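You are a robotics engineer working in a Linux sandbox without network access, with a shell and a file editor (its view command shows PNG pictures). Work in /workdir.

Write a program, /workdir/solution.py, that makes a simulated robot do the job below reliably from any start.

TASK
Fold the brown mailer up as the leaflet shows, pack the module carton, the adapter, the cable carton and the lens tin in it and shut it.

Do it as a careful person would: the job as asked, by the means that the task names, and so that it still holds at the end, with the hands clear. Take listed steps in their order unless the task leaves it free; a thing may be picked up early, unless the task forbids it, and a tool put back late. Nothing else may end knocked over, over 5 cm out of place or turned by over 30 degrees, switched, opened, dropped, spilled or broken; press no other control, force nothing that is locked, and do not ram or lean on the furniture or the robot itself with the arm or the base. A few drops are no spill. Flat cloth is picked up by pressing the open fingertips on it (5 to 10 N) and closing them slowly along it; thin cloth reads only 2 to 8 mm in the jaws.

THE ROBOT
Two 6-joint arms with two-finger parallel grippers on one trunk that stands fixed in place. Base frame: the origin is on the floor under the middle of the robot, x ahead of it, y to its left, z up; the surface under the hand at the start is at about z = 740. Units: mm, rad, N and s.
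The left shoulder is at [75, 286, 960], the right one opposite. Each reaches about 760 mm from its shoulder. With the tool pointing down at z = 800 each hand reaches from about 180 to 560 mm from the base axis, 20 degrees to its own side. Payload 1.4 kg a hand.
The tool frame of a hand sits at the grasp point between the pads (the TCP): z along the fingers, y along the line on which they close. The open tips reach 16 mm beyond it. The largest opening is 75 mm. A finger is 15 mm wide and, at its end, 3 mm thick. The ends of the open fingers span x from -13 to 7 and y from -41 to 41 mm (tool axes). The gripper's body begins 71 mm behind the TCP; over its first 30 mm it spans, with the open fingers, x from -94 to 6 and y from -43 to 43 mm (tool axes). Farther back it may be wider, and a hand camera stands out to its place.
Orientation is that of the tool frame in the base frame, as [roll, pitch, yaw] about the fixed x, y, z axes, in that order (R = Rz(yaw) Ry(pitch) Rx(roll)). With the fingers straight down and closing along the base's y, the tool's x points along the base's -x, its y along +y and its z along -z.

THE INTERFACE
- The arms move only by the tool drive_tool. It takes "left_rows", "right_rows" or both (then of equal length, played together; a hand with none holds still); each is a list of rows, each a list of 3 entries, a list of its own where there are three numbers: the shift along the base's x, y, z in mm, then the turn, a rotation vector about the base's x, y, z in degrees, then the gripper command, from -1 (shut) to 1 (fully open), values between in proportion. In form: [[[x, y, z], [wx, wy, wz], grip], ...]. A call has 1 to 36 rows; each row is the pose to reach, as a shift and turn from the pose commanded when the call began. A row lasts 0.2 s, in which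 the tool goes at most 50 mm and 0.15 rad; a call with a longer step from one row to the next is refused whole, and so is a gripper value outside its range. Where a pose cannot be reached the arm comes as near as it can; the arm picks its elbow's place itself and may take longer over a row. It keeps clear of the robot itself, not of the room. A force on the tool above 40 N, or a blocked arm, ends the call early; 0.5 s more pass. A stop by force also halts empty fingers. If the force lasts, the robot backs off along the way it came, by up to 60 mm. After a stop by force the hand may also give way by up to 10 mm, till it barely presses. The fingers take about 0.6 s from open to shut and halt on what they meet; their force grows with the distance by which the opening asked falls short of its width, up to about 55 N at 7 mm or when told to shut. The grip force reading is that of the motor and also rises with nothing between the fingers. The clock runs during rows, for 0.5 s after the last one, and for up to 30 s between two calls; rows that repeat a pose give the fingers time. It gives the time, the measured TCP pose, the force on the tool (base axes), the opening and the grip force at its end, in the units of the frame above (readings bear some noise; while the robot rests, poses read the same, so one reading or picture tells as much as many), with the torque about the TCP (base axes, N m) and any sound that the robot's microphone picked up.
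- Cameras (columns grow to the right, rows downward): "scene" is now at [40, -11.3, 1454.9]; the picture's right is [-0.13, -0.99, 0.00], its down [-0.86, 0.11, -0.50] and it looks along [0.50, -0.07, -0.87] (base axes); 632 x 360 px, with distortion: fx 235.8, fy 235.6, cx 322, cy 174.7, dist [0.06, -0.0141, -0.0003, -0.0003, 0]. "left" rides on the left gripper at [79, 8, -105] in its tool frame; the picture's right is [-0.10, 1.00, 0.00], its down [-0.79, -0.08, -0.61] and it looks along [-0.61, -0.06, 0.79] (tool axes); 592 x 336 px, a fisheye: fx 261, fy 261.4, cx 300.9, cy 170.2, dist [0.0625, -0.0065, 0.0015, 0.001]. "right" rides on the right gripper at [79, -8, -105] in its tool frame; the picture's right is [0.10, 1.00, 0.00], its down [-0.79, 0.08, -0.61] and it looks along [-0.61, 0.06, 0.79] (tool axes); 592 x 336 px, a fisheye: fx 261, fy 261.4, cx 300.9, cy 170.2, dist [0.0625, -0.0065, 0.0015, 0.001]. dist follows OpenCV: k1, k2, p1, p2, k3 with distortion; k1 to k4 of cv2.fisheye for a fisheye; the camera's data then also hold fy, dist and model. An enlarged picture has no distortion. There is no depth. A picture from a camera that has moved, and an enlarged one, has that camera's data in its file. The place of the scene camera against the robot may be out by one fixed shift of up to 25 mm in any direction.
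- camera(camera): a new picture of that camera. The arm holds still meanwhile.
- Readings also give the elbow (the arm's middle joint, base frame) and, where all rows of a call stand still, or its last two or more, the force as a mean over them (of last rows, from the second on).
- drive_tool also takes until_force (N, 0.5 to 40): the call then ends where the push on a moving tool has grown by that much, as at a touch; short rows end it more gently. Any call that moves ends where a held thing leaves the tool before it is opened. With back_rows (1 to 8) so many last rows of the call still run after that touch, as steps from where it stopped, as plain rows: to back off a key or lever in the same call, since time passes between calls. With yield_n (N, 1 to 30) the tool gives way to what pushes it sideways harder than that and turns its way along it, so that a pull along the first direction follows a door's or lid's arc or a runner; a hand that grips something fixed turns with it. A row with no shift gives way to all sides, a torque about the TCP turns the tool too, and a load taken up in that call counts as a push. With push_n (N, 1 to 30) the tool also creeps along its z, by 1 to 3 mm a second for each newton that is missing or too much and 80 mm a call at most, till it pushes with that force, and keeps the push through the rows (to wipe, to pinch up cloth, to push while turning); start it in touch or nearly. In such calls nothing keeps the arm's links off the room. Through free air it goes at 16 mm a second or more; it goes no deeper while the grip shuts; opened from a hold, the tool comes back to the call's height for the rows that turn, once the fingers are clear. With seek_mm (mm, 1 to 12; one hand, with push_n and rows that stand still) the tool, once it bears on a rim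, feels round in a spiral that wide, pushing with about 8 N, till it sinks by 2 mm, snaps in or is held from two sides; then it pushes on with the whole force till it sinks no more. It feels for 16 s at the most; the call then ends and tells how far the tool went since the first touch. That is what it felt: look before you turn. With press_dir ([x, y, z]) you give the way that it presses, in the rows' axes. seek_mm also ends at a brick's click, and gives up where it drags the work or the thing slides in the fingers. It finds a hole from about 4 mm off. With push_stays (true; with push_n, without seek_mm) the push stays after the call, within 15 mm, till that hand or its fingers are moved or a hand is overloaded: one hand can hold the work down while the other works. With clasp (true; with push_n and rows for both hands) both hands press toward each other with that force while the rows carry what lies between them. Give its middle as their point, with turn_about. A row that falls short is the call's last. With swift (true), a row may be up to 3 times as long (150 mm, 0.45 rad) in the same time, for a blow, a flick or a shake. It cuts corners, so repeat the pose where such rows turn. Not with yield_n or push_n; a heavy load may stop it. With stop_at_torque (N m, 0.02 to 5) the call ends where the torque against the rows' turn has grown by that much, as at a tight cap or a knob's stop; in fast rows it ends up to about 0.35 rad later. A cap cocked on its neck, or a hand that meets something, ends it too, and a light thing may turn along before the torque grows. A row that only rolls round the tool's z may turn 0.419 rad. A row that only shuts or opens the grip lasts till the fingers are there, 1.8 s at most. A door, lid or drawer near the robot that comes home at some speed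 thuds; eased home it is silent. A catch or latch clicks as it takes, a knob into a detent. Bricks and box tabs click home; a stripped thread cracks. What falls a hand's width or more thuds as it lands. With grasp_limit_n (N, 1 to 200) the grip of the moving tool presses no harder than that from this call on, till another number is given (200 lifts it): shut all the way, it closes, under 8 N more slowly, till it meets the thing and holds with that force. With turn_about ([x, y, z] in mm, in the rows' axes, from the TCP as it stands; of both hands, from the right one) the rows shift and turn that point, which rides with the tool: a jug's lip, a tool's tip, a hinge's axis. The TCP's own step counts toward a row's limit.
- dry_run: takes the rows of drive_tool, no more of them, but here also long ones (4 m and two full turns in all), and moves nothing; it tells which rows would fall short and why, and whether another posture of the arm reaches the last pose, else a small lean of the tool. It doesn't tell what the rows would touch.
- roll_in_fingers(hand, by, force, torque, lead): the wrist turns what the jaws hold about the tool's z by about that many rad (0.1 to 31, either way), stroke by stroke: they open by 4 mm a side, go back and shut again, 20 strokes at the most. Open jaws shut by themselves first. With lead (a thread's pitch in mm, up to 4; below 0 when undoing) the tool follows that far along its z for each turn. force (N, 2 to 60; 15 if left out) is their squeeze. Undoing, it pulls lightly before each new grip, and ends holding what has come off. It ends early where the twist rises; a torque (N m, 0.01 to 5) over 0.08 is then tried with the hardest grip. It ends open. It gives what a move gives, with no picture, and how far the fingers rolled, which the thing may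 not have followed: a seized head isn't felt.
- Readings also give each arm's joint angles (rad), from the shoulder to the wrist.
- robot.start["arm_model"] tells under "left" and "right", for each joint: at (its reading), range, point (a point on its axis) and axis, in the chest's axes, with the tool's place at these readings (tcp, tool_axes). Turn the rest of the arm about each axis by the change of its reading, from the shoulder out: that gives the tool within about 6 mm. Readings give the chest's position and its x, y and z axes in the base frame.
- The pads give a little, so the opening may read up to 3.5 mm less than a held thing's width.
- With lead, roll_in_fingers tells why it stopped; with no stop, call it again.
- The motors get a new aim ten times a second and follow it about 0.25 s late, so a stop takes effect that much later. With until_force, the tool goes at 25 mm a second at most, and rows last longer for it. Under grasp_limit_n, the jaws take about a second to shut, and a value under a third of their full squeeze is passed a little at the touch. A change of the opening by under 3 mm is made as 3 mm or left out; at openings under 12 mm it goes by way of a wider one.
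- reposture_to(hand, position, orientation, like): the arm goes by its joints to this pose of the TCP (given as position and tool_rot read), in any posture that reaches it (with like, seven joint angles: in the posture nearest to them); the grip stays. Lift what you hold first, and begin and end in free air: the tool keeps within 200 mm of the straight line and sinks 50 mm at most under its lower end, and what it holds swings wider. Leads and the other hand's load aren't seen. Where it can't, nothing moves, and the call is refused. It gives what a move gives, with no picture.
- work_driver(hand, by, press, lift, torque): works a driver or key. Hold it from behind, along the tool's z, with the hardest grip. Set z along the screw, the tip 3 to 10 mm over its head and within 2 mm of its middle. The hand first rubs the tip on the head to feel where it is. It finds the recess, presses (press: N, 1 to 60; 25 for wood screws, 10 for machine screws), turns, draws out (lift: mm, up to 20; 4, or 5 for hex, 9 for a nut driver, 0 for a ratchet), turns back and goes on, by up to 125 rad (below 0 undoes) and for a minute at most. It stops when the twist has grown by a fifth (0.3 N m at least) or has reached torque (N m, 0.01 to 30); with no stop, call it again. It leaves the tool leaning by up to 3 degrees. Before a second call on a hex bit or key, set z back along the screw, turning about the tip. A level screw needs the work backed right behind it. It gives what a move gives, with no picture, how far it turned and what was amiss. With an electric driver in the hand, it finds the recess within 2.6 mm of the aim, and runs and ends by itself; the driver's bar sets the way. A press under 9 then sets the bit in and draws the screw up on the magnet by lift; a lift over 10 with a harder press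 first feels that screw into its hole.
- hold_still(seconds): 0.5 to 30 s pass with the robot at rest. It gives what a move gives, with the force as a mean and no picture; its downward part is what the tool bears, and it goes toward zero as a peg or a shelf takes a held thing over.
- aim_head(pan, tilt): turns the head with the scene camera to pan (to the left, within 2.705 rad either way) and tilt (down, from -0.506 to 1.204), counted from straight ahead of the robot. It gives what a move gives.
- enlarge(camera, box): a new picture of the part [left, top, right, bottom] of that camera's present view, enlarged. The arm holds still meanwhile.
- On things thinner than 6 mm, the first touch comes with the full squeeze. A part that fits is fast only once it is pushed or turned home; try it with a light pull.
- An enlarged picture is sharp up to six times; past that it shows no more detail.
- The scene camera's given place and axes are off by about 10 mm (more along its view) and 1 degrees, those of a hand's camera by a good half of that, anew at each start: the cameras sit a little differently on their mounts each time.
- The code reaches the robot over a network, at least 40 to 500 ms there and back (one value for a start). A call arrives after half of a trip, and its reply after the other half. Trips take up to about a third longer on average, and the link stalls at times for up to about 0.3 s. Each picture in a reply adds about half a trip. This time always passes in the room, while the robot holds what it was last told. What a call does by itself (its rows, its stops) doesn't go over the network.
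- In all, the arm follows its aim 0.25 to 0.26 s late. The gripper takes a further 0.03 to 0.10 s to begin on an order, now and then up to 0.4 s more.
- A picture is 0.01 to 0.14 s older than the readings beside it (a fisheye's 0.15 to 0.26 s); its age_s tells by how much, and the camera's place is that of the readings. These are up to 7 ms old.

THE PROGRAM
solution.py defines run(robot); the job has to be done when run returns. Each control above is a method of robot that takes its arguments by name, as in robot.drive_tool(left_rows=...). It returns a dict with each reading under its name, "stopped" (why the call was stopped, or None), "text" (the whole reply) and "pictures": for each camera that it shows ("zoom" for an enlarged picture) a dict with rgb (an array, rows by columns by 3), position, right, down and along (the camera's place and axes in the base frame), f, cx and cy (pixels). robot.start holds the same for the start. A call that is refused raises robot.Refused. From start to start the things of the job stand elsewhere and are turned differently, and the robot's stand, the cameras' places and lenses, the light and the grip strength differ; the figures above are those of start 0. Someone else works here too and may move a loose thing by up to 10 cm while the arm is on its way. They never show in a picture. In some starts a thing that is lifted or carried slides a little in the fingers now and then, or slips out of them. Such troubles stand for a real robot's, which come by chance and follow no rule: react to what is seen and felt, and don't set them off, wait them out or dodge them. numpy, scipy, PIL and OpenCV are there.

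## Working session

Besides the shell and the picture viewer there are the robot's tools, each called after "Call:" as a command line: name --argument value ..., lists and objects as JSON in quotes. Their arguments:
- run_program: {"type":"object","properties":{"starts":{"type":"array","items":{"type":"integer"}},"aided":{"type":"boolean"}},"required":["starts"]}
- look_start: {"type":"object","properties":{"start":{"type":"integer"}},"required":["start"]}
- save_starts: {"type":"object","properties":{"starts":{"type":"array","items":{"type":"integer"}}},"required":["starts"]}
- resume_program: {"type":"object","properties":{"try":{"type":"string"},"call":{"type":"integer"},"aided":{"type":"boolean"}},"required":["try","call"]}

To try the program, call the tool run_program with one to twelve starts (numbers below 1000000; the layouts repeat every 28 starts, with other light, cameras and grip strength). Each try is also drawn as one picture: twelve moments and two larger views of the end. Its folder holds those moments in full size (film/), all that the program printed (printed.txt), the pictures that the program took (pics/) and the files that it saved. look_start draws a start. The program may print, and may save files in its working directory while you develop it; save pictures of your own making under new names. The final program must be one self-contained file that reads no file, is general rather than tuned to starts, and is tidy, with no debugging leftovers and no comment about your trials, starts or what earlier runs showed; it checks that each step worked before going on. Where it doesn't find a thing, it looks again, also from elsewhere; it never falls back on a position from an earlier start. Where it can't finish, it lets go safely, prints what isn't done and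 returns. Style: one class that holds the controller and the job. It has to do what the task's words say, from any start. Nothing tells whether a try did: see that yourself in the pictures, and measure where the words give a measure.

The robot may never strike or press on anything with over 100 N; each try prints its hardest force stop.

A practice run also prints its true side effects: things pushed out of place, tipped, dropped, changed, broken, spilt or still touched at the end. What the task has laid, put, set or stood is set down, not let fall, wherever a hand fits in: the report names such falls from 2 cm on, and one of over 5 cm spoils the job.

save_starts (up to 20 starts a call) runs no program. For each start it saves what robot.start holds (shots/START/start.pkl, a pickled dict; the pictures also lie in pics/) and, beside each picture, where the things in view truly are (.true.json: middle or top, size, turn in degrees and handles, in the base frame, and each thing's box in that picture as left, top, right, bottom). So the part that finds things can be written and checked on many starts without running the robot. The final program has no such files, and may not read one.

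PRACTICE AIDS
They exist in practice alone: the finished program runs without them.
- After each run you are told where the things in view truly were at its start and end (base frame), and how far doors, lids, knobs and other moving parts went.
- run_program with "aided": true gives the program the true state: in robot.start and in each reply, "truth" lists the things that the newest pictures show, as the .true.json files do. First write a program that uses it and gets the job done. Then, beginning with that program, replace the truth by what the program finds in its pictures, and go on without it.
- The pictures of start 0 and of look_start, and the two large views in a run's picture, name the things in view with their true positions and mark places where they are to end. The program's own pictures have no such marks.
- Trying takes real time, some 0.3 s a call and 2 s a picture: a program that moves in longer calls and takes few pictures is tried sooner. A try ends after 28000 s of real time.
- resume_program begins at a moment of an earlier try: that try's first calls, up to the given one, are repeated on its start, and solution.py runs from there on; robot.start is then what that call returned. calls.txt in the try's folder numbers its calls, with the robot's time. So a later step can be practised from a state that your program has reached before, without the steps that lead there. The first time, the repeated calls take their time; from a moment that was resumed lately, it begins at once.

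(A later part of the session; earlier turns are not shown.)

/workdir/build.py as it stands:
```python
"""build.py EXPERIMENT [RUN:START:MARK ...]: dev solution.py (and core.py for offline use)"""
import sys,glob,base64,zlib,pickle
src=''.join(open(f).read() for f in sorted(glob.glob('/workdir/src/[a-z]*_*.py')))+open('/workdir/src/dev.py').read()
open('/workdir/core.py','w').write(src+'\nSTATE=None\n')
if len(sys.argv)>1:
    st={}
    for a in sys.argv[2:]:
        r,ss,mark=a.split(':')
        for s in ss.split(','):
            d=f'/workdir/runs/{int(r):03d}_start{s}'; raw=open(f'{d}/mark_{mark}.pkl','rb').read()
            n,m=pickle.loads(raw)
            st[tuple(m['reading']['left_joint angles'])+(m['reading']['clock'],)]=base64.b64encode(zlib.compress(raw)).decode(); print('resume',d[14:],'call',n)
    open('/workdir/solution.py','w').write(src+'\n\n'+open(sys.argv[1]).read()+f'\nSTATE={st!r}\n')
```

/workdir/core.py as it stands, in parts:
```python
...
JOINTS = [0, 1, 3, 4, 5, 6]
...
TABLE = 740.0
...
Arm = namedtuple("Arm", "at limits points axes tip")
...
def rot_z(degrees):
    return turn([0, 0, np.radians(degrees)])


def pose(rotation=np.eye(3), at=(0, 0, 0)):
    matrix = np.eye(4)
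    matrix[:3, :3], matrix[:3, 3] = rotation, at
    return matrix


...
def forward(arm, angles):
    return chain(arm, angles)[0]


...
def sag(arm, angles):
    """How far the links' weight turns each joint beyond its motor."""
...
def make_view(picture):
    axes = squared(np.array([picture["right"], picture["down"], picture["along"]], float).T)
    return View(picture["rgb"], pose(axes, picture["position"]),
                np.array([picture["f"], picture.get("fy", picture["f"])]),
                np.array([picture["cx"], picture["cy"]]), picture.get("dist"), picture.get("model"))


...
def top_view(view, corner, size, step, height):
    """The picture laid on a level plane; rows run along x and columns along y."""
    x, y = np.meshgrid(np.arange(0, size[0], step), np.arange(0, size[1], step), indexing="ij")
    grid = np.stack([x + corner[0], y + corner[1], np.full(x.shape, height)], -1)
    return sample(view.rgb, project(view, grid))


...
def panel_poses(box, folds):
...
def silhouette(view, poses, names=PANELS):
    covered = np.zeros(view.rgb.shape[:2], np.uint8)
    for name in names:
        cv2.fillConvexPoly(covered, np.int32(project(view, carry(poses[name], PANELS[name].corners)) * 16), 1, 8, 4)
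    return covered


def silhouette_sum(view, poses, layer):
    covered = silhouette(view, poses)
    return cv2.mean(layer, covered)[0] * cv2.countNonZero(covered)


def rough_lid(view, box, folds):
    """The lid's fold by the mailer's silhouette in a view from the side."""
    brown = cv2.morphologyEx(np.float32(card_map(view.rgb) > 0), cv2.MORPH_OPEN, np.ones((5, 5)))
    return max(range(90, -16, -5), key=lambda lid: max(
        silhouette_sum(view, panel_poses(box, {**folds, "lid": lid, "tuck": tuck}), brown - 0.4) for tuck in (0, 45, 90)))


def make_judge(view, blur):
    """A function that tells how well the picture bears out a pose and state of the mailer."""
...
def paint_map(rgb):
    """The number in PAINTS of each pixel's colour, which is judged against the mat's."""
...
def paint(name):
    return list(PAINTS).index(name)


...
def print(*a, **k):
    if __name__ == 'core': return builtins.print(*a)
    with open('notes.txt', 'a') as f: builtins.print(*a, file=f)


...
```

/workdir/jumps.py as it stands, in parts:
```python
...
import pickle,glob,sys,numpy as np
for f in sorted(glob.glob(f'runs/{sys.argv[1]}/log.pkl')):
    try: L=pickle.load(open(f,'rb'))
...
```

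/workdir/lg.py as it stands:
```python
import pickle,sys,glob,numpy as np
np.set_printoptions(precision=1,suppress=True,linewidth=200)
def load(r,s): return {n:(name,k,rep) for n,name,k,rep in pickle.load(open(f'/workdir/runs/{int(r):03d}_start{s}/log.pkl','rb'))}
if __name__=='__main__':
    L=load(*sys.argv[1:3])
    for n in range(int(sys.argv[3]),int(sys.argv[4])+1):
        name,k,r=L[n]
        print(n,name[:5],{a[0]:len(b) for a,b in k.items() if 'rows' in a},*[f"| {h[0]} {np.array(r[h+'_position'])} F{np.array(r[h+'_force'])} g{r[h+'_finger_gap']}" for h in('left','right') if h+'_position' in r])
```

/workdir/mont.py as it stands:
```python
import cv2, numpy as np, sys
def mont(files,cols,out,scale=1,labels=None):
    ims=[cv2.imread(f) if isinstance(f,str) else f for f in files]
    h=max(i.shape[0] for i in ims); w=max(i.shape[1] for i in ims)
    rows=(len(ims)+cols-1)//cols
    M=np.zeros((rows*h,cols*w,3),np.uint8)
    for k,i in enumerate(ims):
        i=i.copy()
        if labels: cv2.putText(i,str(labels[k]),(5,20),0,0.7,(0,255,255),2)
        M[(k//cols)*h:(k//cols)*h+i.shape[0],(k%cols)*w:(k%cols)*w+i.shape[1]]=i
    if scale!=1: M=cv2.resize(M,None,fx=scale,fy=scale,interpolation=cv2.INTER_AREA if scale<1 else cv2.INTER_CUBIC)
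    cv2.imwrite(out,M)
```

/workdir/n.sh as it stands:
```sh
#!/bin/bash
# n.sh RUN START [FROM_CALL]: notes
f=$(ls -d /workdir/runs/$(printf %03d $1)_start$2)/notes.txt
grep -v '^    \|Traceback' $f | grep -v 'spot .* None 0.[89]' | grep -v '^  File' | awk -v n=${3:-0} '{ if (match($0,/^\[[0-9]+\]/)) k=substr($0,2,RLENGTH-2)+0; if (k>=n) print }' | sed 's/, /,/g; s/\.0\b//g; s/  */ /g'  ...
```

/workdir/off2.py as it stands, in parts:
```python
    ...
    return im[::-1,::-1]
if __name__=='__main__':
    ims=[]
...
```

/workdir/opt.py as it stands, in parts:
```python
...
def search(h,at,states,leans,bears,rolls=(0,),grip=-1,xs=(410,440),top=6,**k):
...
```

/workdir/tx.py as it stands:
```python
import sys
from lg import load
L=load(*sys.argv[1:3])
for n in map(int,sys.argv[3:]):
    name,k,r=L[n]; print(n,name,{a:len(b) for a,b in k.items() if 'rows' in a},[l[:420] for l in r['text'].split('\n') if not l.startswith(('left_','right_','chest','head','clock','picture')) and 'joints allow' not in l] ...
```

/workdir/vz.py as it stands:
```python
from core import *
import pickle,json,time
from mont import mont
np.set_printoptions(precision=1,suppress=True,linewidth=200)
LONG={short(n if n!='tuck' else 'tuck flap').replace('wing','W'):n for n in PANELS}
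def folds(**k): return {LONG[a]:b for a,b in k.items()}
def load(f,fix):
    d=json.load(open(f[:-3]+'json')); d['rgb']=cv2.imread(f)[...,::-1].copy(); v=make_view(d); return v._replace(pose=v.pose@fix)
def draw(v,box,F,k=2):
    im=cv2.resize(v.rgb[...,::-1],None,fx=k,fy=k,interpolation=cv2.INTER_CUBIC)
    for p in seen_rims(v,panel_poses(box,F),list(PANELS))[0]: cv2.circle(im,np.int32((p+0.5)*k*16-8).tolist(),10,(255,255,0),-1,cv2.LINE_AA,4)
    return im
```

View /workdir/tmp/m.png

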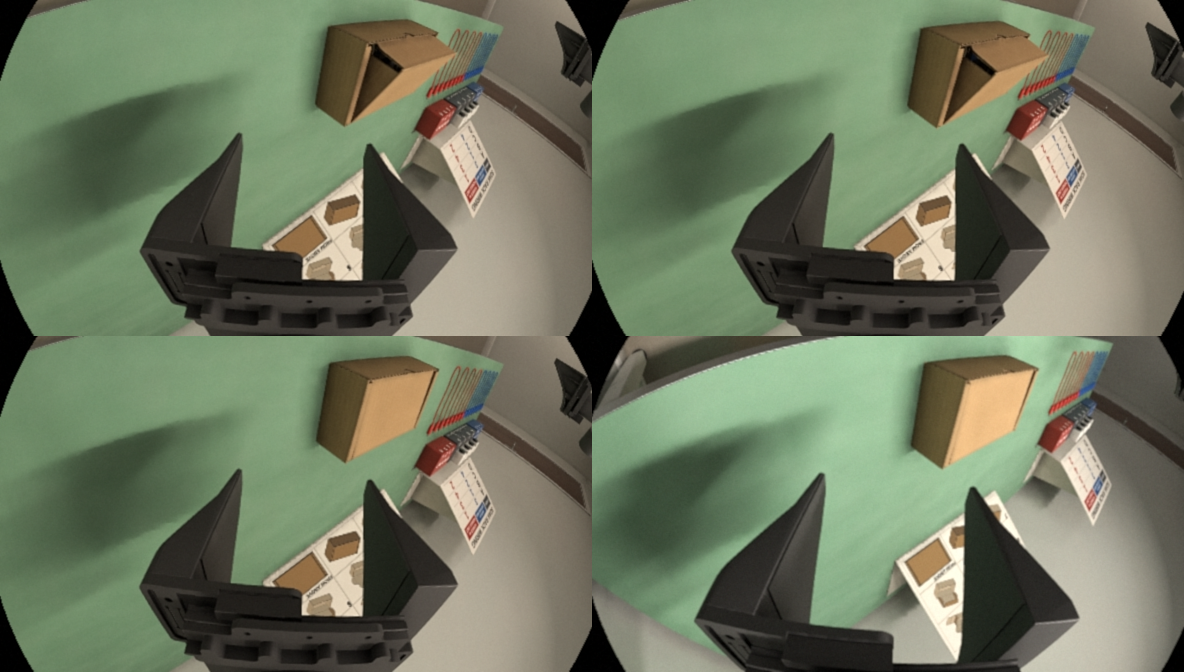

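```bash
cd /workdir; for s in 9 11 10; do echo == $s; W=150 ./n.sh 72 $s 440 | sed -n '/folding_the_right_wing/,$p'; done
```

```text
== 9
MARK folding_the_right_wing call 446 clock 865.3
[461] inspect 693 [435.44,2.38] -92.16 L=5/2 K=45/48
[471] near: K=94 L=38 lW=98 rW=97 box[426,4,741] -92 t0 | r at[10,-12,125] err[0,4,-1] F[-4,3,5]
[473] both 47: K=110 L=46 | r at[8,-15,99] err[-2,0,1] F[-1,-2,4]
[474] both 55: K=115 L=53 | r at[10,-17,89] err[0,1,-1] F[-3,0,3]
[475] both 62: K=120 L=59 | r at[10,-18,80] err[0,2,0] F[0,-1,4]
[476] both 67: K=118 L=65 | r at[10,-21,75] err[0,2,0] F[1,-2,6]
[477] entered 74: K=114 L=71 | r at[9,-26,70] err[-1,-1,-2] F[1,-4,5]
[479] pressed 80: K=100 L=76 lW=97 rT=83 rW=97
[484] inspect 1082 [434.4,1.42] -91.91 L=92/71 K=83/102
[486] side view 75
[489] inspect 1088 [433.9,1.43] -92.16 L=75/71 K=108/102
[500] near: K=88 L=92 box[426,3,741] -91 t0 | r at[7,-17,108] err[-3,7,-3] F[1,-1,-1]
shutting the lid: the lid catches
[510] inspect 1098 [434.39,1.18] -91.91 L=96/91 K=110/88
[512] side view 90
MARK shutting_the_lid call 513 clock 996.1
The mailer is folded,packed and shut.
[515] end: lW=97 rT=83 rW=97
== 11
MARK folding_the_right_wing call 443 clock 876.1
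[459] inspect 823 [423.12,-12.26] -91.23 L=5/1 K=46/49
[469] near: K=93 L=35 lW=94 rW=95 box[425,-7,741] -91 t0 | r at[10,-12,128] err[0,4,2] F[-2,0,4]
[471] both 48: K=110 L=45 | r at[10,-15,98] err[0,0,0] F[-2,0,5]
[472] both 53: K=117 L=50 | r at[11,-16,90] err[1,2,0] F[-2,2,2]
[474] both 61: K=121 L=57 | r at[11,-18,81] err[1,2,0] F[4,-3,2]
[476] both 70: K=117 L=66 | r at[11,-23,73] err[1,0,-2] F[-2,1,2]
[476] entered 70: | r at[11,-23,73] err[1,0,-2] F[-2,1,2]
[478] pressed 81: K=101 L=76 lW=94 rT=83 rW=95 box[426,-7,741] -91 t0
[483] inspect 1149 [421.33,-13.22] -90.85 L=92/74 K=83/101
[485] side view 75
[488] inspect 1116 [421.33,-13.26] -91.25 L=79/74 K=110/101
[504] near: K=88 L=92 box[427,-8,741] -90 t0 | r at[6,-12,105] err[-4,11,-6] F[0,0,-1]
shutting the lid: the lid catches
[514] inspect 1150 [423.32,-13.81] -90.62 L=96/91 K=110/88
[516] side view 90
MARK shutting_the_lid call 517 clock 1012.3
The mailer is folded,packed and shut.
[519] end: rT=83 rW=95
== 10
MARK folding_the_right_wing call 463 clock 941.8
[480] inspect 688 [403.94,-0.89] -89.95 L=5/2 K=44/47
[490] near: K=94 L=36 lW=96 rW=93 box[401,-2,741] -90 t0 | r at[10,-12,127] err[0,4,1] F[1,-2,5]
[495] both 46: K=115 L=42 | r at[10,-13,99] err[-1,3,0] F[4,-3,3]
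[497] both 54: K=120 L=50 | r at[9,-16,90] err[-1,2,0] F[5,-4,3]
[499] both 64: L=60 box[401,-3,741] -90 t0 | r at[10,-21,79] err[0,-1,-2] F[4,-3,4]
[504] both 71: K=113 L=69 | r at[11,-26,73] err[1,-3,-2] F[3,-2,0]
[504] entered 71: | r at[11,-26,73] err[1,-3,-2] F[3,-2,0]
[506] pressed 94: K=88 L=91 lW=96 rW=93
[511] inspect 1116 [402.44,-2.88] -89.95 L=96/91 K=110/88
[513] side view 25
[516] inspect 637 moved [403.21,-3.12] -90.08 L=30/91 K=16/88
shutting the lid: the right hand has missed the card
[534] inspect 997 [402.94,-3.35] -89.95 L=101/91 K=108/88
[536] side view 90
MARK shutting_the_lid call 537 clock 1088.4
The mailer is folded,packed and shut.
[539] end: rW=93
```

```bash
cd /workdir; grep -l "side view" runs/*/notes.txt | tr '\n' ' '; cat off2.py | head -30; cat runs/072_start6/pics/663_right.json | head -c 900; ls runs/072_start6; sed -n 1,5p runs/072_start6/calls.txt; sed -n 615,622p runs/072_start6/calls.txt
```

```text
runs/064_start21/notes.txt runs/065_start21/notes.txt runs/066_start1/notes.txt runs/066_start13/notes.txt runs/066_start4/notes.txt runs/066_start5/notes.txt runs/066_start7/notes.txt runs/070_start4/notes.txt runs/072_start10/notes.txt runs/072_start11/notes.txt runs/072_start14/notes.txt runs/072_start2/notes.txt runs/072_start6/notes.txt runs/072_start9/notes.txt """offline: planning of staging / sliding / packing on stored views"""
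from vz import *
import core,sys,g3
def make(s):
    n,d=pickle.load(open(f'runs/055_start{s}/mark_cal.pkl','rb'))
    p=Packer.__new__(Packer); p.__dict__.update(d); p.arms={h:Arm(*a) for h,a in p.arms.items()}; p.true={h:Arm(*a) for h,a in p.true.items()}; revive(p)
    class R: n=0; truth=[]; known={}; fresh={}
    p.robot=R(); out=pickle.load(open(f'runs/055_start{s}/views.pkl','rb')); views=[View(*out[2][1]),View(*out[1][1])]; paints=[paint_map(v.rgb) for v in views]
    for name,t in THINGS.items(): p.things[name]=max((find_thing(v,P,t,(200,-620),(600,1240)) for v,P in zip(views,paints)),key=lambda f:f[0])[1]
    p.draw_map(views,paints); p.rows=0; p.trace=[]
    def send(steps,squeeze):
        p.rows+=len(steps)+3
        for h in steps[0]:
            p.sent[h],p.grip[h]=steps[-1][h]; q=np.zeros(7); q[JOINTS]=p.wanted[h]; p.reading[h+'_joint angles']=q
            p.trace+=[st[h][0][:3,3] for st in steps]
    p.send=send; p.survey=p.park; p.find_blank=lambda:None; p.spot=lambda n,b,h=None:b; p.holds=lambda *a:True; p.tell=lambda *a,**k:None; p.settle=lambda *a:None
    rng=np.random.default_rng(s); p.was=p.box
    def inspect(loose):
        a,b=blank_state(p.was),blank_state(p.box); d=b[0]-a[0]; t=np.radians(wrap(np.degrees(b[1]-a[1]))); m=np.hypot(abs(d),140*t)
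        n=rng.normal(size=3)*(0.1*m+1.5); p.box=p.was=blank_at(b[0]+n[0]+1j*n[1],b[1]+n[2]/140); p.path.append(p.box)
    p.inspect=inspect; p.path=[]; p.calibrate=lambda s:None; p.mark=p.note=lambda *a:None; p.withdraw=lambda:None
    return p
def picture(p,first,goal):
    im=np.dstack([p.bare*120,p.bare*160,p.bare*120]).astype(np.uint8); im[p.clutter>0]=(0,0,200); im[p.clutter>20]=(0,0,100)
    def poly(P,c): cv2.polylines(im,[cells(P)[:,::-1].copy()],True,c,1)
    poly(flat(first[0],OUTLINE),(0,120,200)); poly(flat(p.box,OUTLINE),(0,220,255)); poly(flat(p.box,both_sides(HALF_ELBOW_ROOM)),(200,200,200))
    for b in p.path[:-1]: poly(flat(b,OUTLINE),(60,90,60))
    for b in first[1].values(): poly(body_corners(b)[0],(255,0,0))
    for b in goal.values(): poly(body_corners(b)[0],(255,255,255))
    return im[::-1,::-1]
{"position": [313.0, -350.6, 940.9], "right": [-0.2226, 0.7026, 0.6759], "down": [0.6937, -0.373, 0.6162], "along": [0.685, 0.606, -0.4043], "f": 261.0, "cx": 300.9, "cy": 170.2, "fy": 261.4, "dist": [0.0625, -0.0065, 0.0015, 0.001], "model": "fisheye", "age_s": 0.158}calls.txt
film
film.png
log.pkl
mark_caged_left.pkl
mark_caged_right.pkl
mark_folding_the_left_ears.pkl
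mark_folding_the_left_wing.pkl
mark_folding_the_right_ears.pkl
mark_folding_the_right_wing.pkl
mark_packing_the_adapter.pkl
mark_packing_the_cable_carton.pkl
mark_packing_the_lens_tin.pkl
mark_packing_the_module_carton.pkl
mark_raising_the_back_wall.pkl
mark_raising_the_front_wall.pkl
mark_ready.pkl
mark_rolling_the_left_wall.pkl
mark_rolling_the_right_wall.pkl
notes.txt
pics
printed.txt
solution.py
1 3.4 s drive_tool
2 4.6 s aim_head
3 4.6 s camera
4 4.9 s enlarge
5 8.3 s drive_tool
615 1195.2 s drive_tool
616 1195.2 s camera
617 1195.4 s enlarge
618 1201.3 s drive_tool
619 1201.4 s camera
620 1203.9 s drive_tool
621 1204.0 s camera
622 1204.1 s enlarge
```

```bash
cd /workdir; cat > sv.py <<'E'
"""offline: side views of the lid"""
from core import *
import pickle,glob,re,json,os,sys
def data():
    out=[]
    for d in sorted(glob.glob('runs/0[6-9]*_start*')):
        if not os.path.exists(d+'/notes.txt') or not os.path.exists(d+'/log.pkl'): continue
        L=open(d+'/notes.txt').read().split('\n'); idx=[i for i,l in enumerate(L) if 'side view' in l]
        marks=glob.glob(d+'/mark_*.pkl')
        if not idx or not marks: continue
        n,m=pickle.load(open(max(marks,key=lambda f:pickle.load(open(f,'rb'))[0]),'rb'))
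        log=pickle.load(open(d+'/log.pkl','rb')); cams=[e[0] for e in log if e[1]=='camera' and e[2]['camera']=='right']
        pics=sorted(glob.glob(d+'/pics/*_right.png'))[-len(cams):]
        for i in idx:
            k=int(re.match(r'\[(\d+)',L[i]).group(1)); g=re.search(r'\[([-\d.]+), ([-\d.]+)\] ([-\d.]+) L=(-?\d+)/(-?\d+) K=(-?\d+)/(-?\d+)',L[i-1])
            x,y,yaw,l0,lt,k0,kt=map(float,g.groups()); f=pics[cams.index(k)]; j=json.load(open(f[:-3]+'json')); j['rgb']=cv2.imread(f)[...,::-1].copy()
            q=np.array([e for e in log if e[0]==k-1][0][3]['right_joint angles'])[JOINTS]; arm=Arm(*m['true']['right'])
            v=make_view(j)._replace(pose=forward(arm,q+sag(arm,q))@m['mount']['right'])
            out.append((d[5:],k,v,pose(rot_z(yaw),(x,y,741.5)),{**m['folds'],'lid':l0,'tuck':k0},lt,kt))
    return out
if __name__=='__main__':
    from mont import mont
    ims=[]
    for name,k,v,box,folds,lt,kt in data():
        old=rough_lid(v,box,folds); P=paint_map(v.rgb)
        brown=cv2.morphologyEx(np.float32(P==paint('card')),cv2.MORPH_OPEN,np.ones((5,5)))
        sc={(l,t):silhouette_sum(v,panel_poses(box,{**folds,'lid':l,'tuck':t}),brown-0.4) for l in range(90,-16,-5) for t in (0,45,90)}
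        J=make_judge(v,1.5); sj={key:J(box,{**folds,'lid':key[0],'tuck':key[1]},['floor']) for key in sc}
        print(name,k,'true',lt,kt,'top',folds['lid'],'old',old,'paint',max(sc,key=sc.get),'edge',max(sj,key=sj.get))
        im=v.rgb[...,::-1].copy(); im[brown>0,2]=255
        c,_=cv2.findContours(silhouette(v,panel_poses(box,{**folds,'lid':lt,'tuck':kt})),0,1); cv2.drawContours(im,c,-1,(255,0,0),1); ims.append(im[:250,250:])
    mont(ims,5,'tmp/m.png')
E
python3 build.py; python3 sv.py
```

```text
064_start21 565 true -99.0 -99.0 top 94.0 old 55 paint (55, 45) edge (55, 45)
064_start21 591 true 53.0 51.0 top 55.0 old 55 paint (55, 45) edge (55, 45)
064_start21 616 true 53.0 51.0 top 55.0 old 55 paint (55, 45) edge (55, 45)
064_start21 644 true 53.0 51.0 top 55.0 old 55 paint (55, 45) edge (55, 45)
064_start21 671 true 53.0 51.0 top 98.0 old 55 paint (55, 45) edge (55, 45)
065_start21 565 true -99.0 -99.0 top 94.0 old 55 paint (55, 45) edge (55, 45)
065_start21 597 true 92.0 88.0 top 96.0 old 90 paint (90, 90) edge (5, 0)
065_start21 629 true 92.0 88.0 top 96.0 old 90 paint (90, 90) edge (5, 0)
065_start21 651 true 92.0 88.0 top 96.0 old 90 paint (90, 90) edge (5, 0)
065_start21 686 true 92.0 88.0 top 96.0 old 90 paint (90, 90) edge (5, 0)
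066_start1 610 true 92.0 88.0 top 96.0 old 90 paint (90, 90) edge (5, 0)
066_start13 586 true 91.0 88.0 top 96.0 old 90 paint (90, 90) edge (10, 90)
066_start4 594 true 19.0 54.0 top 22.0 old 25 paint (90, 90) edge (20, 45)
066_start4 635 true 92.0 88.0 top 96.0 old 90 paint (90, 90) edge (5, 0)
066_start5 631 true 92.0 88.0 top 97.0 old 90 paint (90, 90) edge (5, 0)
066_start7 612 true 92.0 88.0 top 96.0 old 90 paint (90, 90) edge (10, 0)
070_start4 485 true 91.0 88.0 top 98.0 old 90 paint (90, 90) edge (5, 0)
072_start10 513 true 91.0 88.0 top 96.0 old 25 paint (90, 90) edge (60, 0)
072_start10 536 true 91.0 88.0 top 101.0 old 90 paint (90, 90) edge (60, 0)
072_start11 485 true 74.0 101.0 top 92.0 old 75 paint (75, 90) edge (80, 90)
072_start11 516 true 91.0 88.0 top 96.0 old 90 paint (90, 90) edge (-15, 0)
072_start14 524 true 91.0 88.0 top 96.0 old 90 paint (90, 90) edge (90, 90)
072_start2 481 true 91.0 88.0 top 96.0 old 90 paint (90, 90) edge (15, 90)
072_start6 500 true 66.0 102.0 top 92.0 old 65 paint (65, 90) edge (70, 0)
072_start6 523 true 66.0 102.0 top 92.0 old 10 paint (65, 90) edge (65, 90)
072_start6 553 true 65.0 102.0 top 67.0 old 65 paint (65, 90) edge (65, 90)
072_start6 583 true 64.0 102.0 top 67.0 old 65 paint (65, 90) edge (65, 90)
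072_start6 619 true 92.0 88.0 top 96.0 old 5 paint (90, 90) edge (-15, 0)
072_start9 486 true 71.0 102.0 top 92.0 old 75 paint (75, 90) edge (75, 90)
072_start9 512 true 91.0 88.0 top 96.0 old 90 paint (90, 90) edge (90, 90)
```

View /workdir/tmp/m.png

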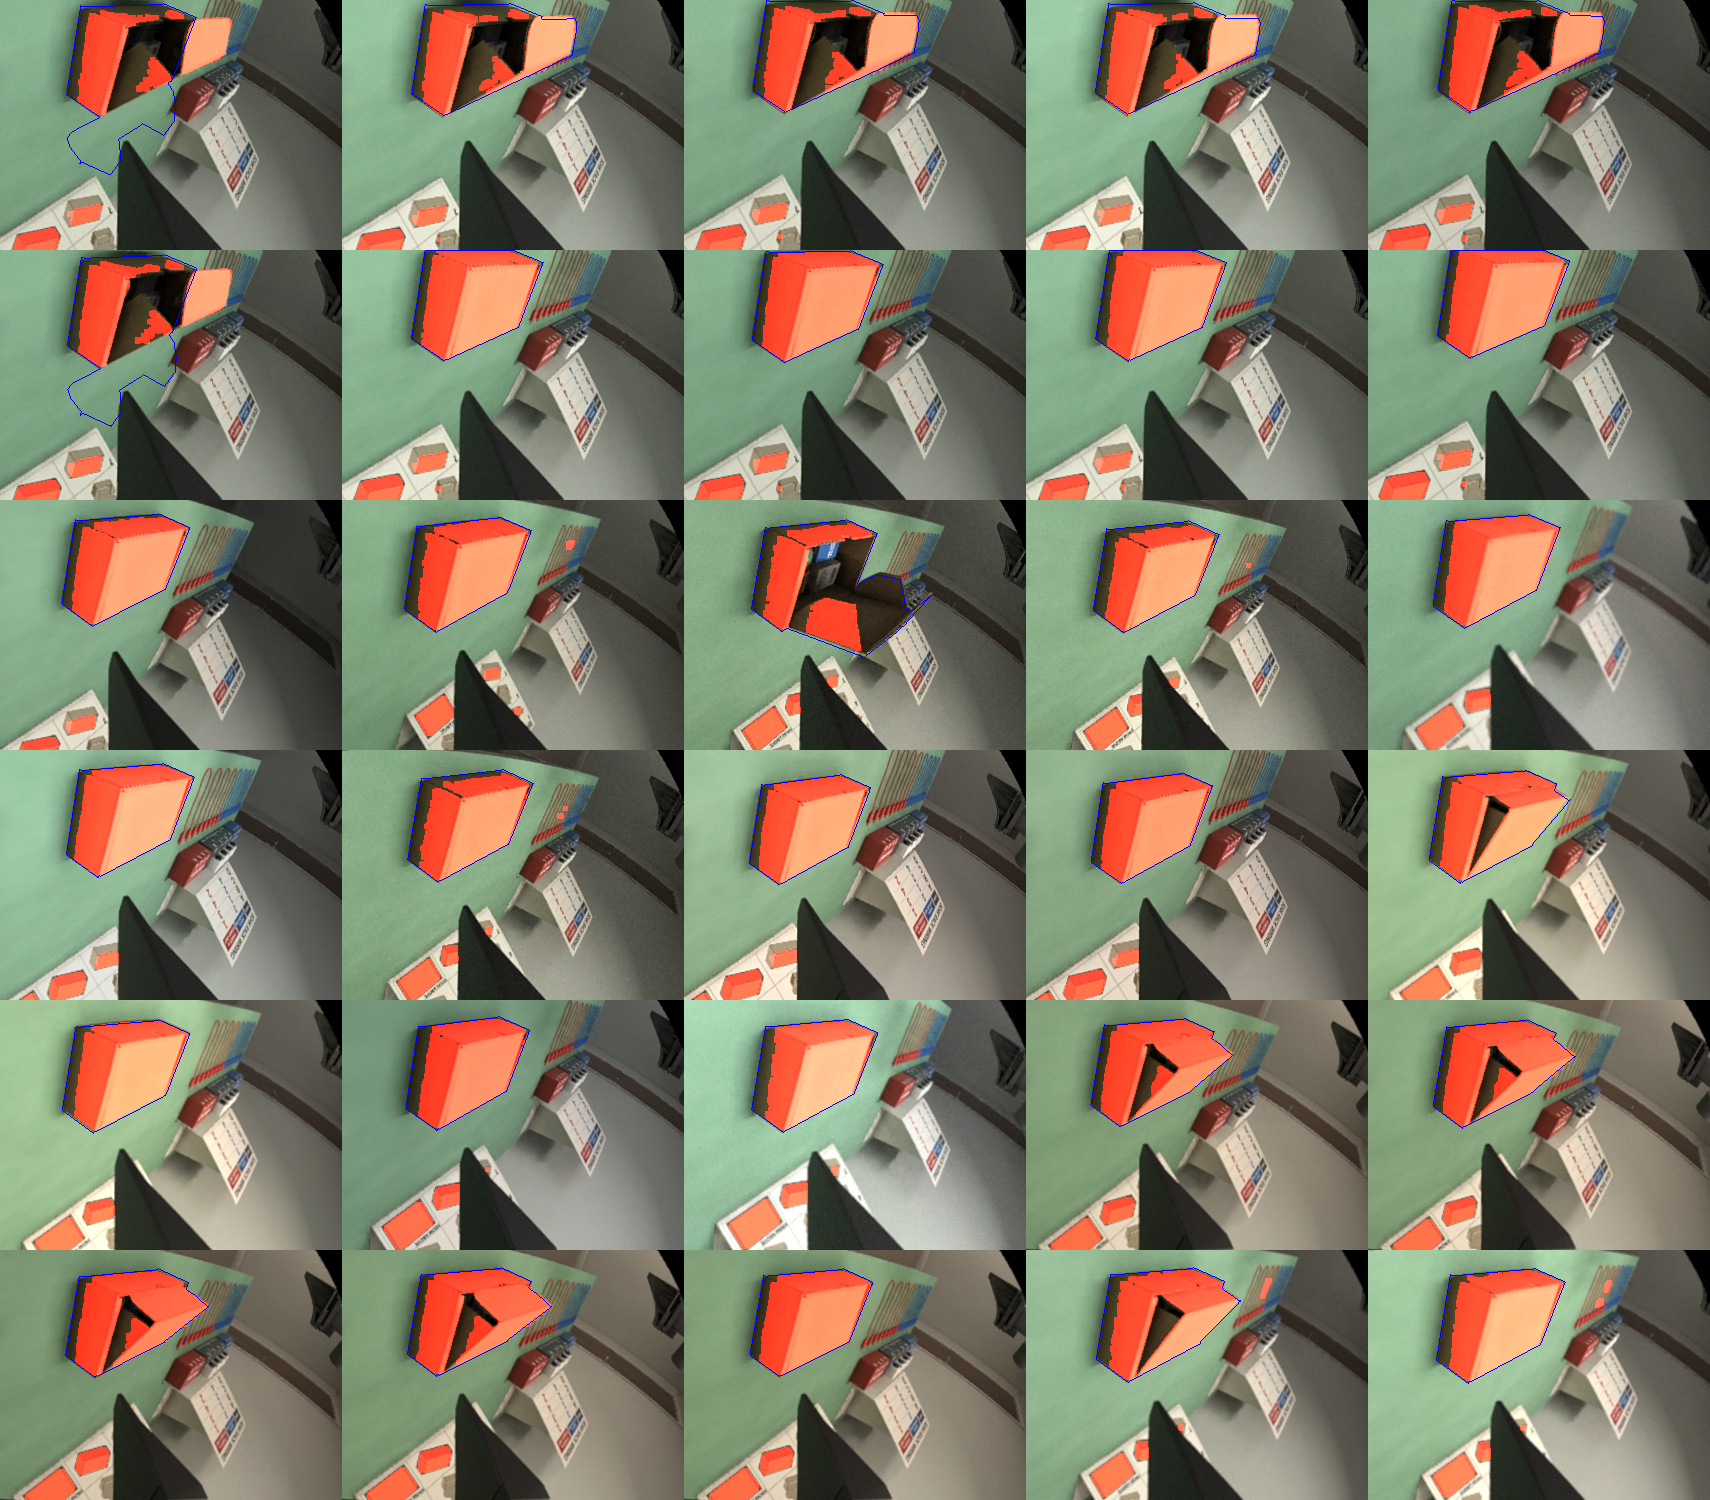

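```bash
cd /workdir; ls runs/072_start0/film; python3 lg.py 72 0 130 135; python3 tx.py 72 0 132; python3 -c "
from mont import mont
import glob
f=sorted(glob.glob('runs/072_start0/film/*.png')); z=sorted(glob.glob('runs/072_start0/pics/*_zoom.png'));s=sorted(glob.glob('runs/072_start0/pics/*_scene.png'))
mont([f[-1],f[6],s[-2],z[-2]],2,'tmp/m.png')"
```

```text
00_0s.png
01_25s.png
02_60s.png
03_81s.png
04_109s.png
05_127s.png
06_176s.png
07_213s.png
08_255s.png
09_295s.png
10_369s.png
11_395s.png
130 enlar {}
131 enlar {}
132 drive {'l': 8, 'r': 8} | l [179.5 488.5 976.8] F[-0.4  0.6  0.3] g0.0 | r [ 192.1 -462.8  981. ] F[0.  1.  0.3] g55.6
133 drive {'l': 3} | l [180.1 488.  976.8] F[-0.4 -0.7 -0.1] g0.0 | r [ 192.3 -462.7  980.9] F[ 1.3 -0.2  0.4] g55.6
134 drive {'r': 3} | l [180.1 488.  976.8] F[-0.1  0.1  0.8] g0.0 | r [ 192.2 -462.6  981. ] F[ 2.5  0.8 -0.5] g55.6
135 drive {'l': 5, 'r': 5} | l [252.4 402.7 975.1] F[-2.   0.1 -1.7] g0.0 | r [ 250.6 -396.5  975.8] F[-2.  -0.1 -1. ] g55.6
132 drive_tool {'left_rows': 8, 'right_rows': 8} ['the right forearm leant on something, up to 25 N', 'stops so far: 1', 'stopped in row 7 (right hand): the arm was blocked; the commanded pose is now the measured one']
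```

View /workdir/tmp/m.png

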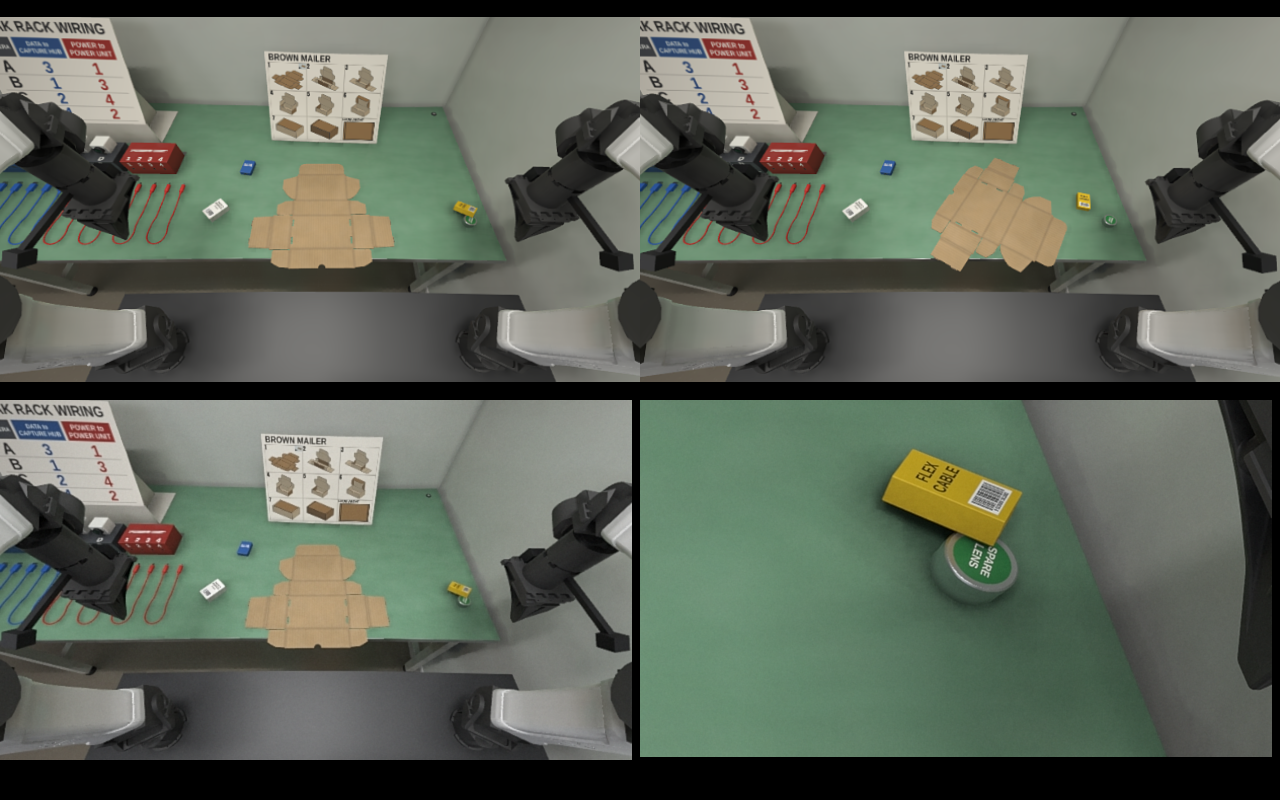

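```bash
cd /workdir; ls shots | sort -n | tr '\n' ' '; python3 - <<'E'
from core import *
import pickle
from mont import mont
ims=[]
for s in range(28):
    st=pickle.load(open(f'shots/{s}/start.pkl','rb')); v=make_view(st['pictures']['scene'])
    t=top_view(v,(100,-1000),(900,1700),5,TABLE)[::-1,::-1,::-1].copy()
    for y in (-700,-600,-500,-400): 
        c=int((700-y)/5); t[::4,c]=(0,0,255)
    ims.append(t)
mont(ims,5,'tmp/m.png',labels=list(range(28)))
E
```

```text
0 1 2 3 4 5 6 7 8 9 10 11 12 13 14 15 16 17 18 19 20 21 22 23 24 25 26 27 
```

View /workdir/tmp/m.png

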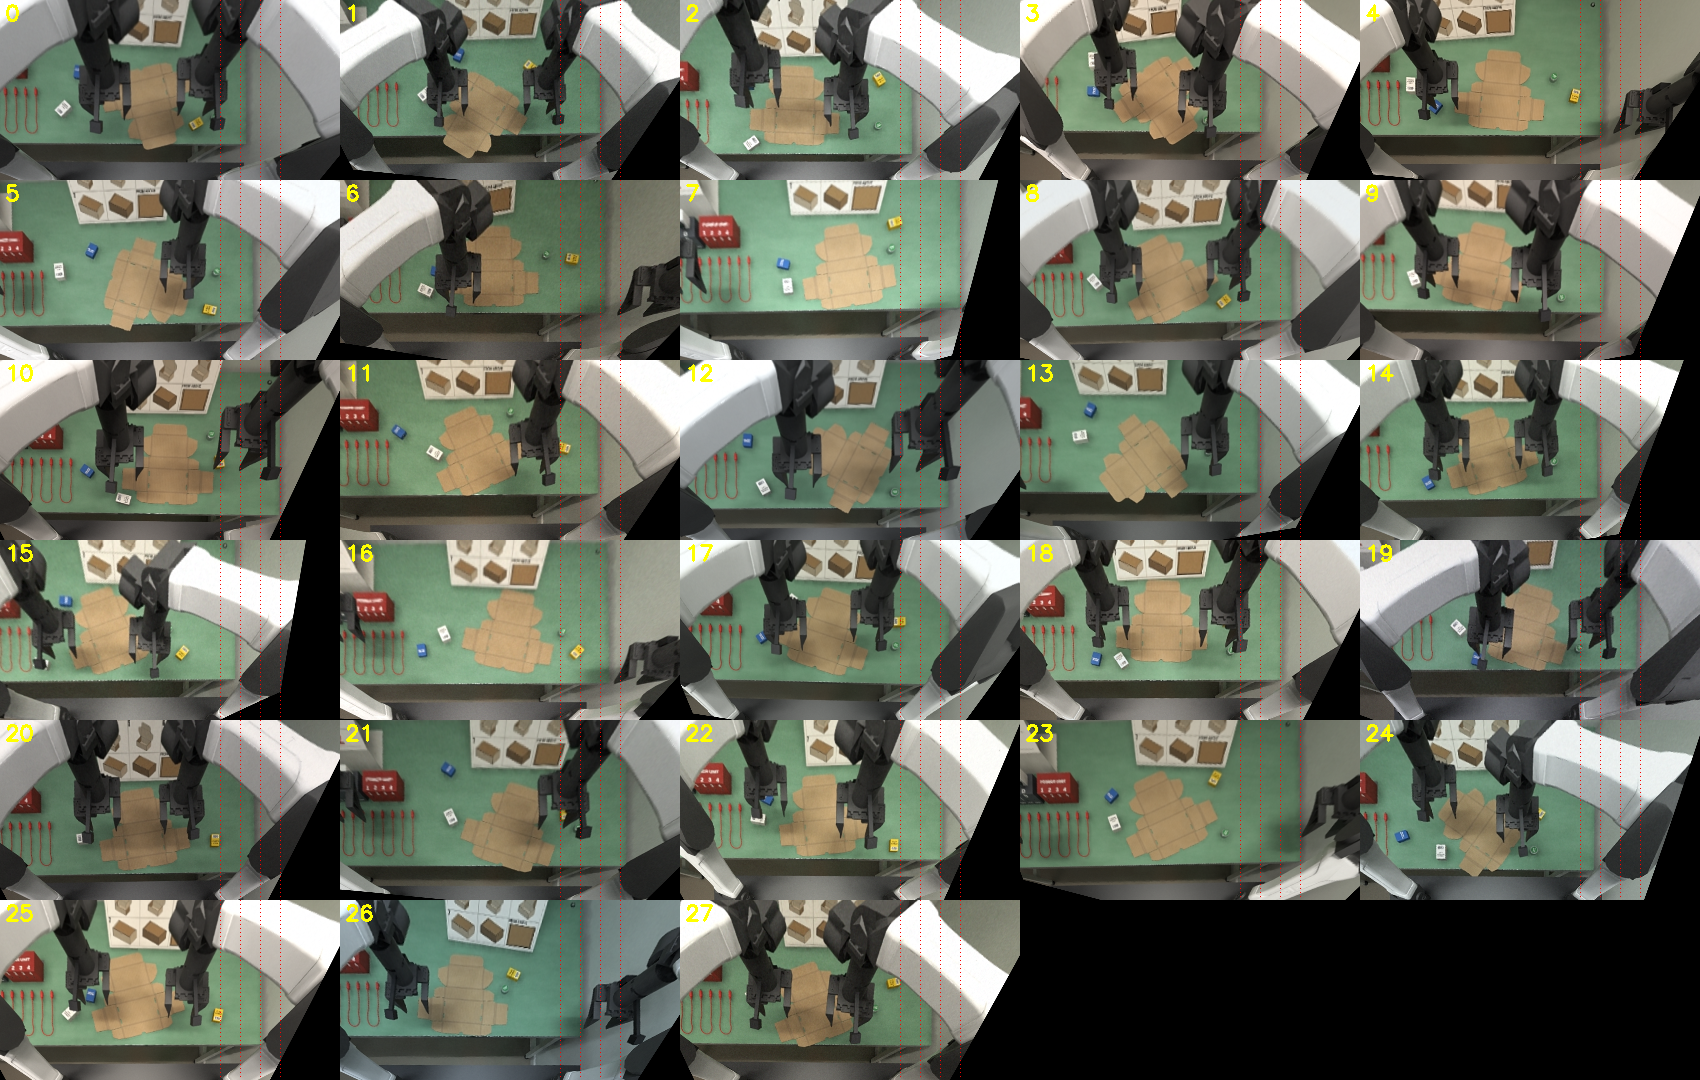

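```bash
cd /workdir; python3 - <<'E'
import pickle,glob,collections
for f in sorted(glob.glob('runs/0[5-7]*/log.pkl')):
    try: log=pickle.load(open(f,'rb'))
    except Exception as e: continue
    for n,name,k,r in log:
        for l in r['text'].split('\n'):
            if any(w in l for w in ('leant','touch','struck','hit ','knock')): print(f[5:-8],n,l[:110],r.get('right_position'))
E
cat runs/072_start0/printed.txt | head; python3 lg.py 72 0 113 124; python3 - <<'E'
import json
for s in (0,15,10):
    print(s,[(x['name'],x.get('centre'),x.get('size')) for x in json.load(open(f'/workdir/shots/{s}/pics/000_scene.true.json')) if 'mailer' not in x['name']][:40])
E
```

```text
066_start13 314 the right forearm leant on something, up to 6 N [384.9, -79.9, 769.6]
066_start13 513 the left forearm leant on something, up to 4 N [389.9, -123.5, 879.2]
066_start24 577 the left forearm leant on something, up to 5 N [376.7, -104.2, 876.6]
066_start4 280 the right forearm leant on something, up to 15 N [406.0, -98.5, 783.0]
066_start4 281 the right forearm leant on something, up to 15 N [404.6, -95.6, 766.4]
066_start5 400 the right forearm leant on something, up to 5 N [397.5, -74.8, 782.1]
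069_start7 603 the right forearm leant on something, up to 5 N [383.6, -28.9, 778.1]
069_start7 604 the right forearm leant on something, up to 7 N [383.7, -29.0, 778.1]
069_start7 606 the right forearm leant on something, up to 5 N [383.9, -28.8, 778.3]
071_start7 533 the left forearm leant on something, up to 5 N [463.1, -50.8, 864.3]
071_start7 534 the left forearm leant on something, up to 4 N [469.7, -49.8, 865.9]
072_start0 132 the right forearm leant on something, up to 25 N [192.1, -462.8, 981.0]
072_start0 188 the right forearm leant on something, up to 22 N [194.9, -461.6, 978.9]
072_start10 455 the left forearm leant on something, up to 7 N [453.9, -67.9, 860.8]
072_start10 456 the left forearm leant on something, up to 4 N [454.1, -67.8, 861.1]
072_start11 435 the left forearm leant on something, up to 6 N [470.2, -72.1, 878.3]
072_start14 464 the left forearm leant on something, up to 6 N [472.9, -64.9, 865.8]
072_start2 431 the left forearm leant on something, up to 8 N [459.4, -56.0, 875.6]
072_start2 432 the left forearm leant on something, up to 5 N [459.5, -55.9, 875.7]
072_start2 433 the left forearm leant on something, up to 4 N [382.4, -112.7, 877.2]
072_start6 449 the left forearm leant on something, up to 7 N [489.3, -72.6, 860.0]
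072_start6 450 the left forearm leant on something, up to 4 N [489.5, -72.5, 860.2]
072_start9 438 the left forearm leant on something, up to 5 N [477.5, -62.8, 854.7]
072_start9 439 the left forearm leant on something, up to 4 N [477.8, -62.7, 855.1]
real time 343 cpu 39
113 drive {'r': 7} | l [248.3 403.8 977.6] F[1.7 0.1 0. ] g0.0 | r [ 474.2 -397.2  758. ] F[ 1.6 -0.9  1.6] g36.7
114 drive {'r': 4} | l [248.2 403.8 977.6] F[ 0.5  0.6 -0.9] g0.0 | r [ 470.9 -395.   793.5] F[-2.9  0.4 -2.9] g36.7
115 drive {'r': 14} | l [248.4 403.5 977.7] F[ 0.3  0.1 -1.4] g0.0 | r [ 438.9 -435.6  801.5] F[-3.1 11.2  3.9] g36.7
116 drive {'r': 2} | l [248.4 403.6 977.7] F[-0.3  0.1 -0.4] g0.0 | r [ 438.4 -436.8  801.2] F[-4.6 16.4  5.2] g36.7
117 drive {'r': 2} | l [248.4 403.6 977.7] F[ 0.5 -0.2 -0.4] g0.0 | r [ 438.3 -437.6  801.1] F[-5.4 20.4  5.2] g36.7
118 drive {'r': 2} | l [248.4 403.6 977.7] F[-0.4  0.3 -1. ] g0.0 | r [ 438.1 -438.4  800.8] F[-7.4 23.3  5.8] g36.7
119 drive {'r': 2} | l [248.4 403.6 977.7] F[ 0.5  0.1 -0.1] g0.0 | r [ 438.1 -439.2  800.5] F[-6.1 26.4  6.4] g36.7
120 drive {'r': 3} | l [248.4 403.6 977.7] F[ 1.5  0.8 -1. ] g0.0 | r [ 440.4 -448.3  791.4] F[ 2.2 24.8 13.1] g36.7
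121 drive {'r': 5} | l [248.4 403.6 977.7] F[ 0.  -0.2 -0.9] g0.0 | r [ 438.8 -453.7  784.2] F[-5.6 29.1 15.2] g36.7
122 drive {'r': 4} | l [248.4 403.6 977.8] F[ 0.8  0.2 -0.6] g0.0 | r [ 438.7 -453.8  784.1] F[-3.5 27.1 15. ] g55.6
123 drive {'r': 4} | l [248.4 403.5 977.8] F[-0.2 -0.1 -0.7] g0.0 | r [ 441.4 -442.2  797.8] F[ 5.6 18.5  1.9] g55.6
124 drive {'r': 11} | l [248.4 403.6 977.8] F[-0.6 -0.1 -0.1] g0.0 | r [ 249.6 -401.8  976.5] F[ 3.3 -1.   0.9] g55.6Traceback (most recent call last):
  File "<stdin>", line 3, in <module>
TypeError: string indices must be integers, not 'str'
```

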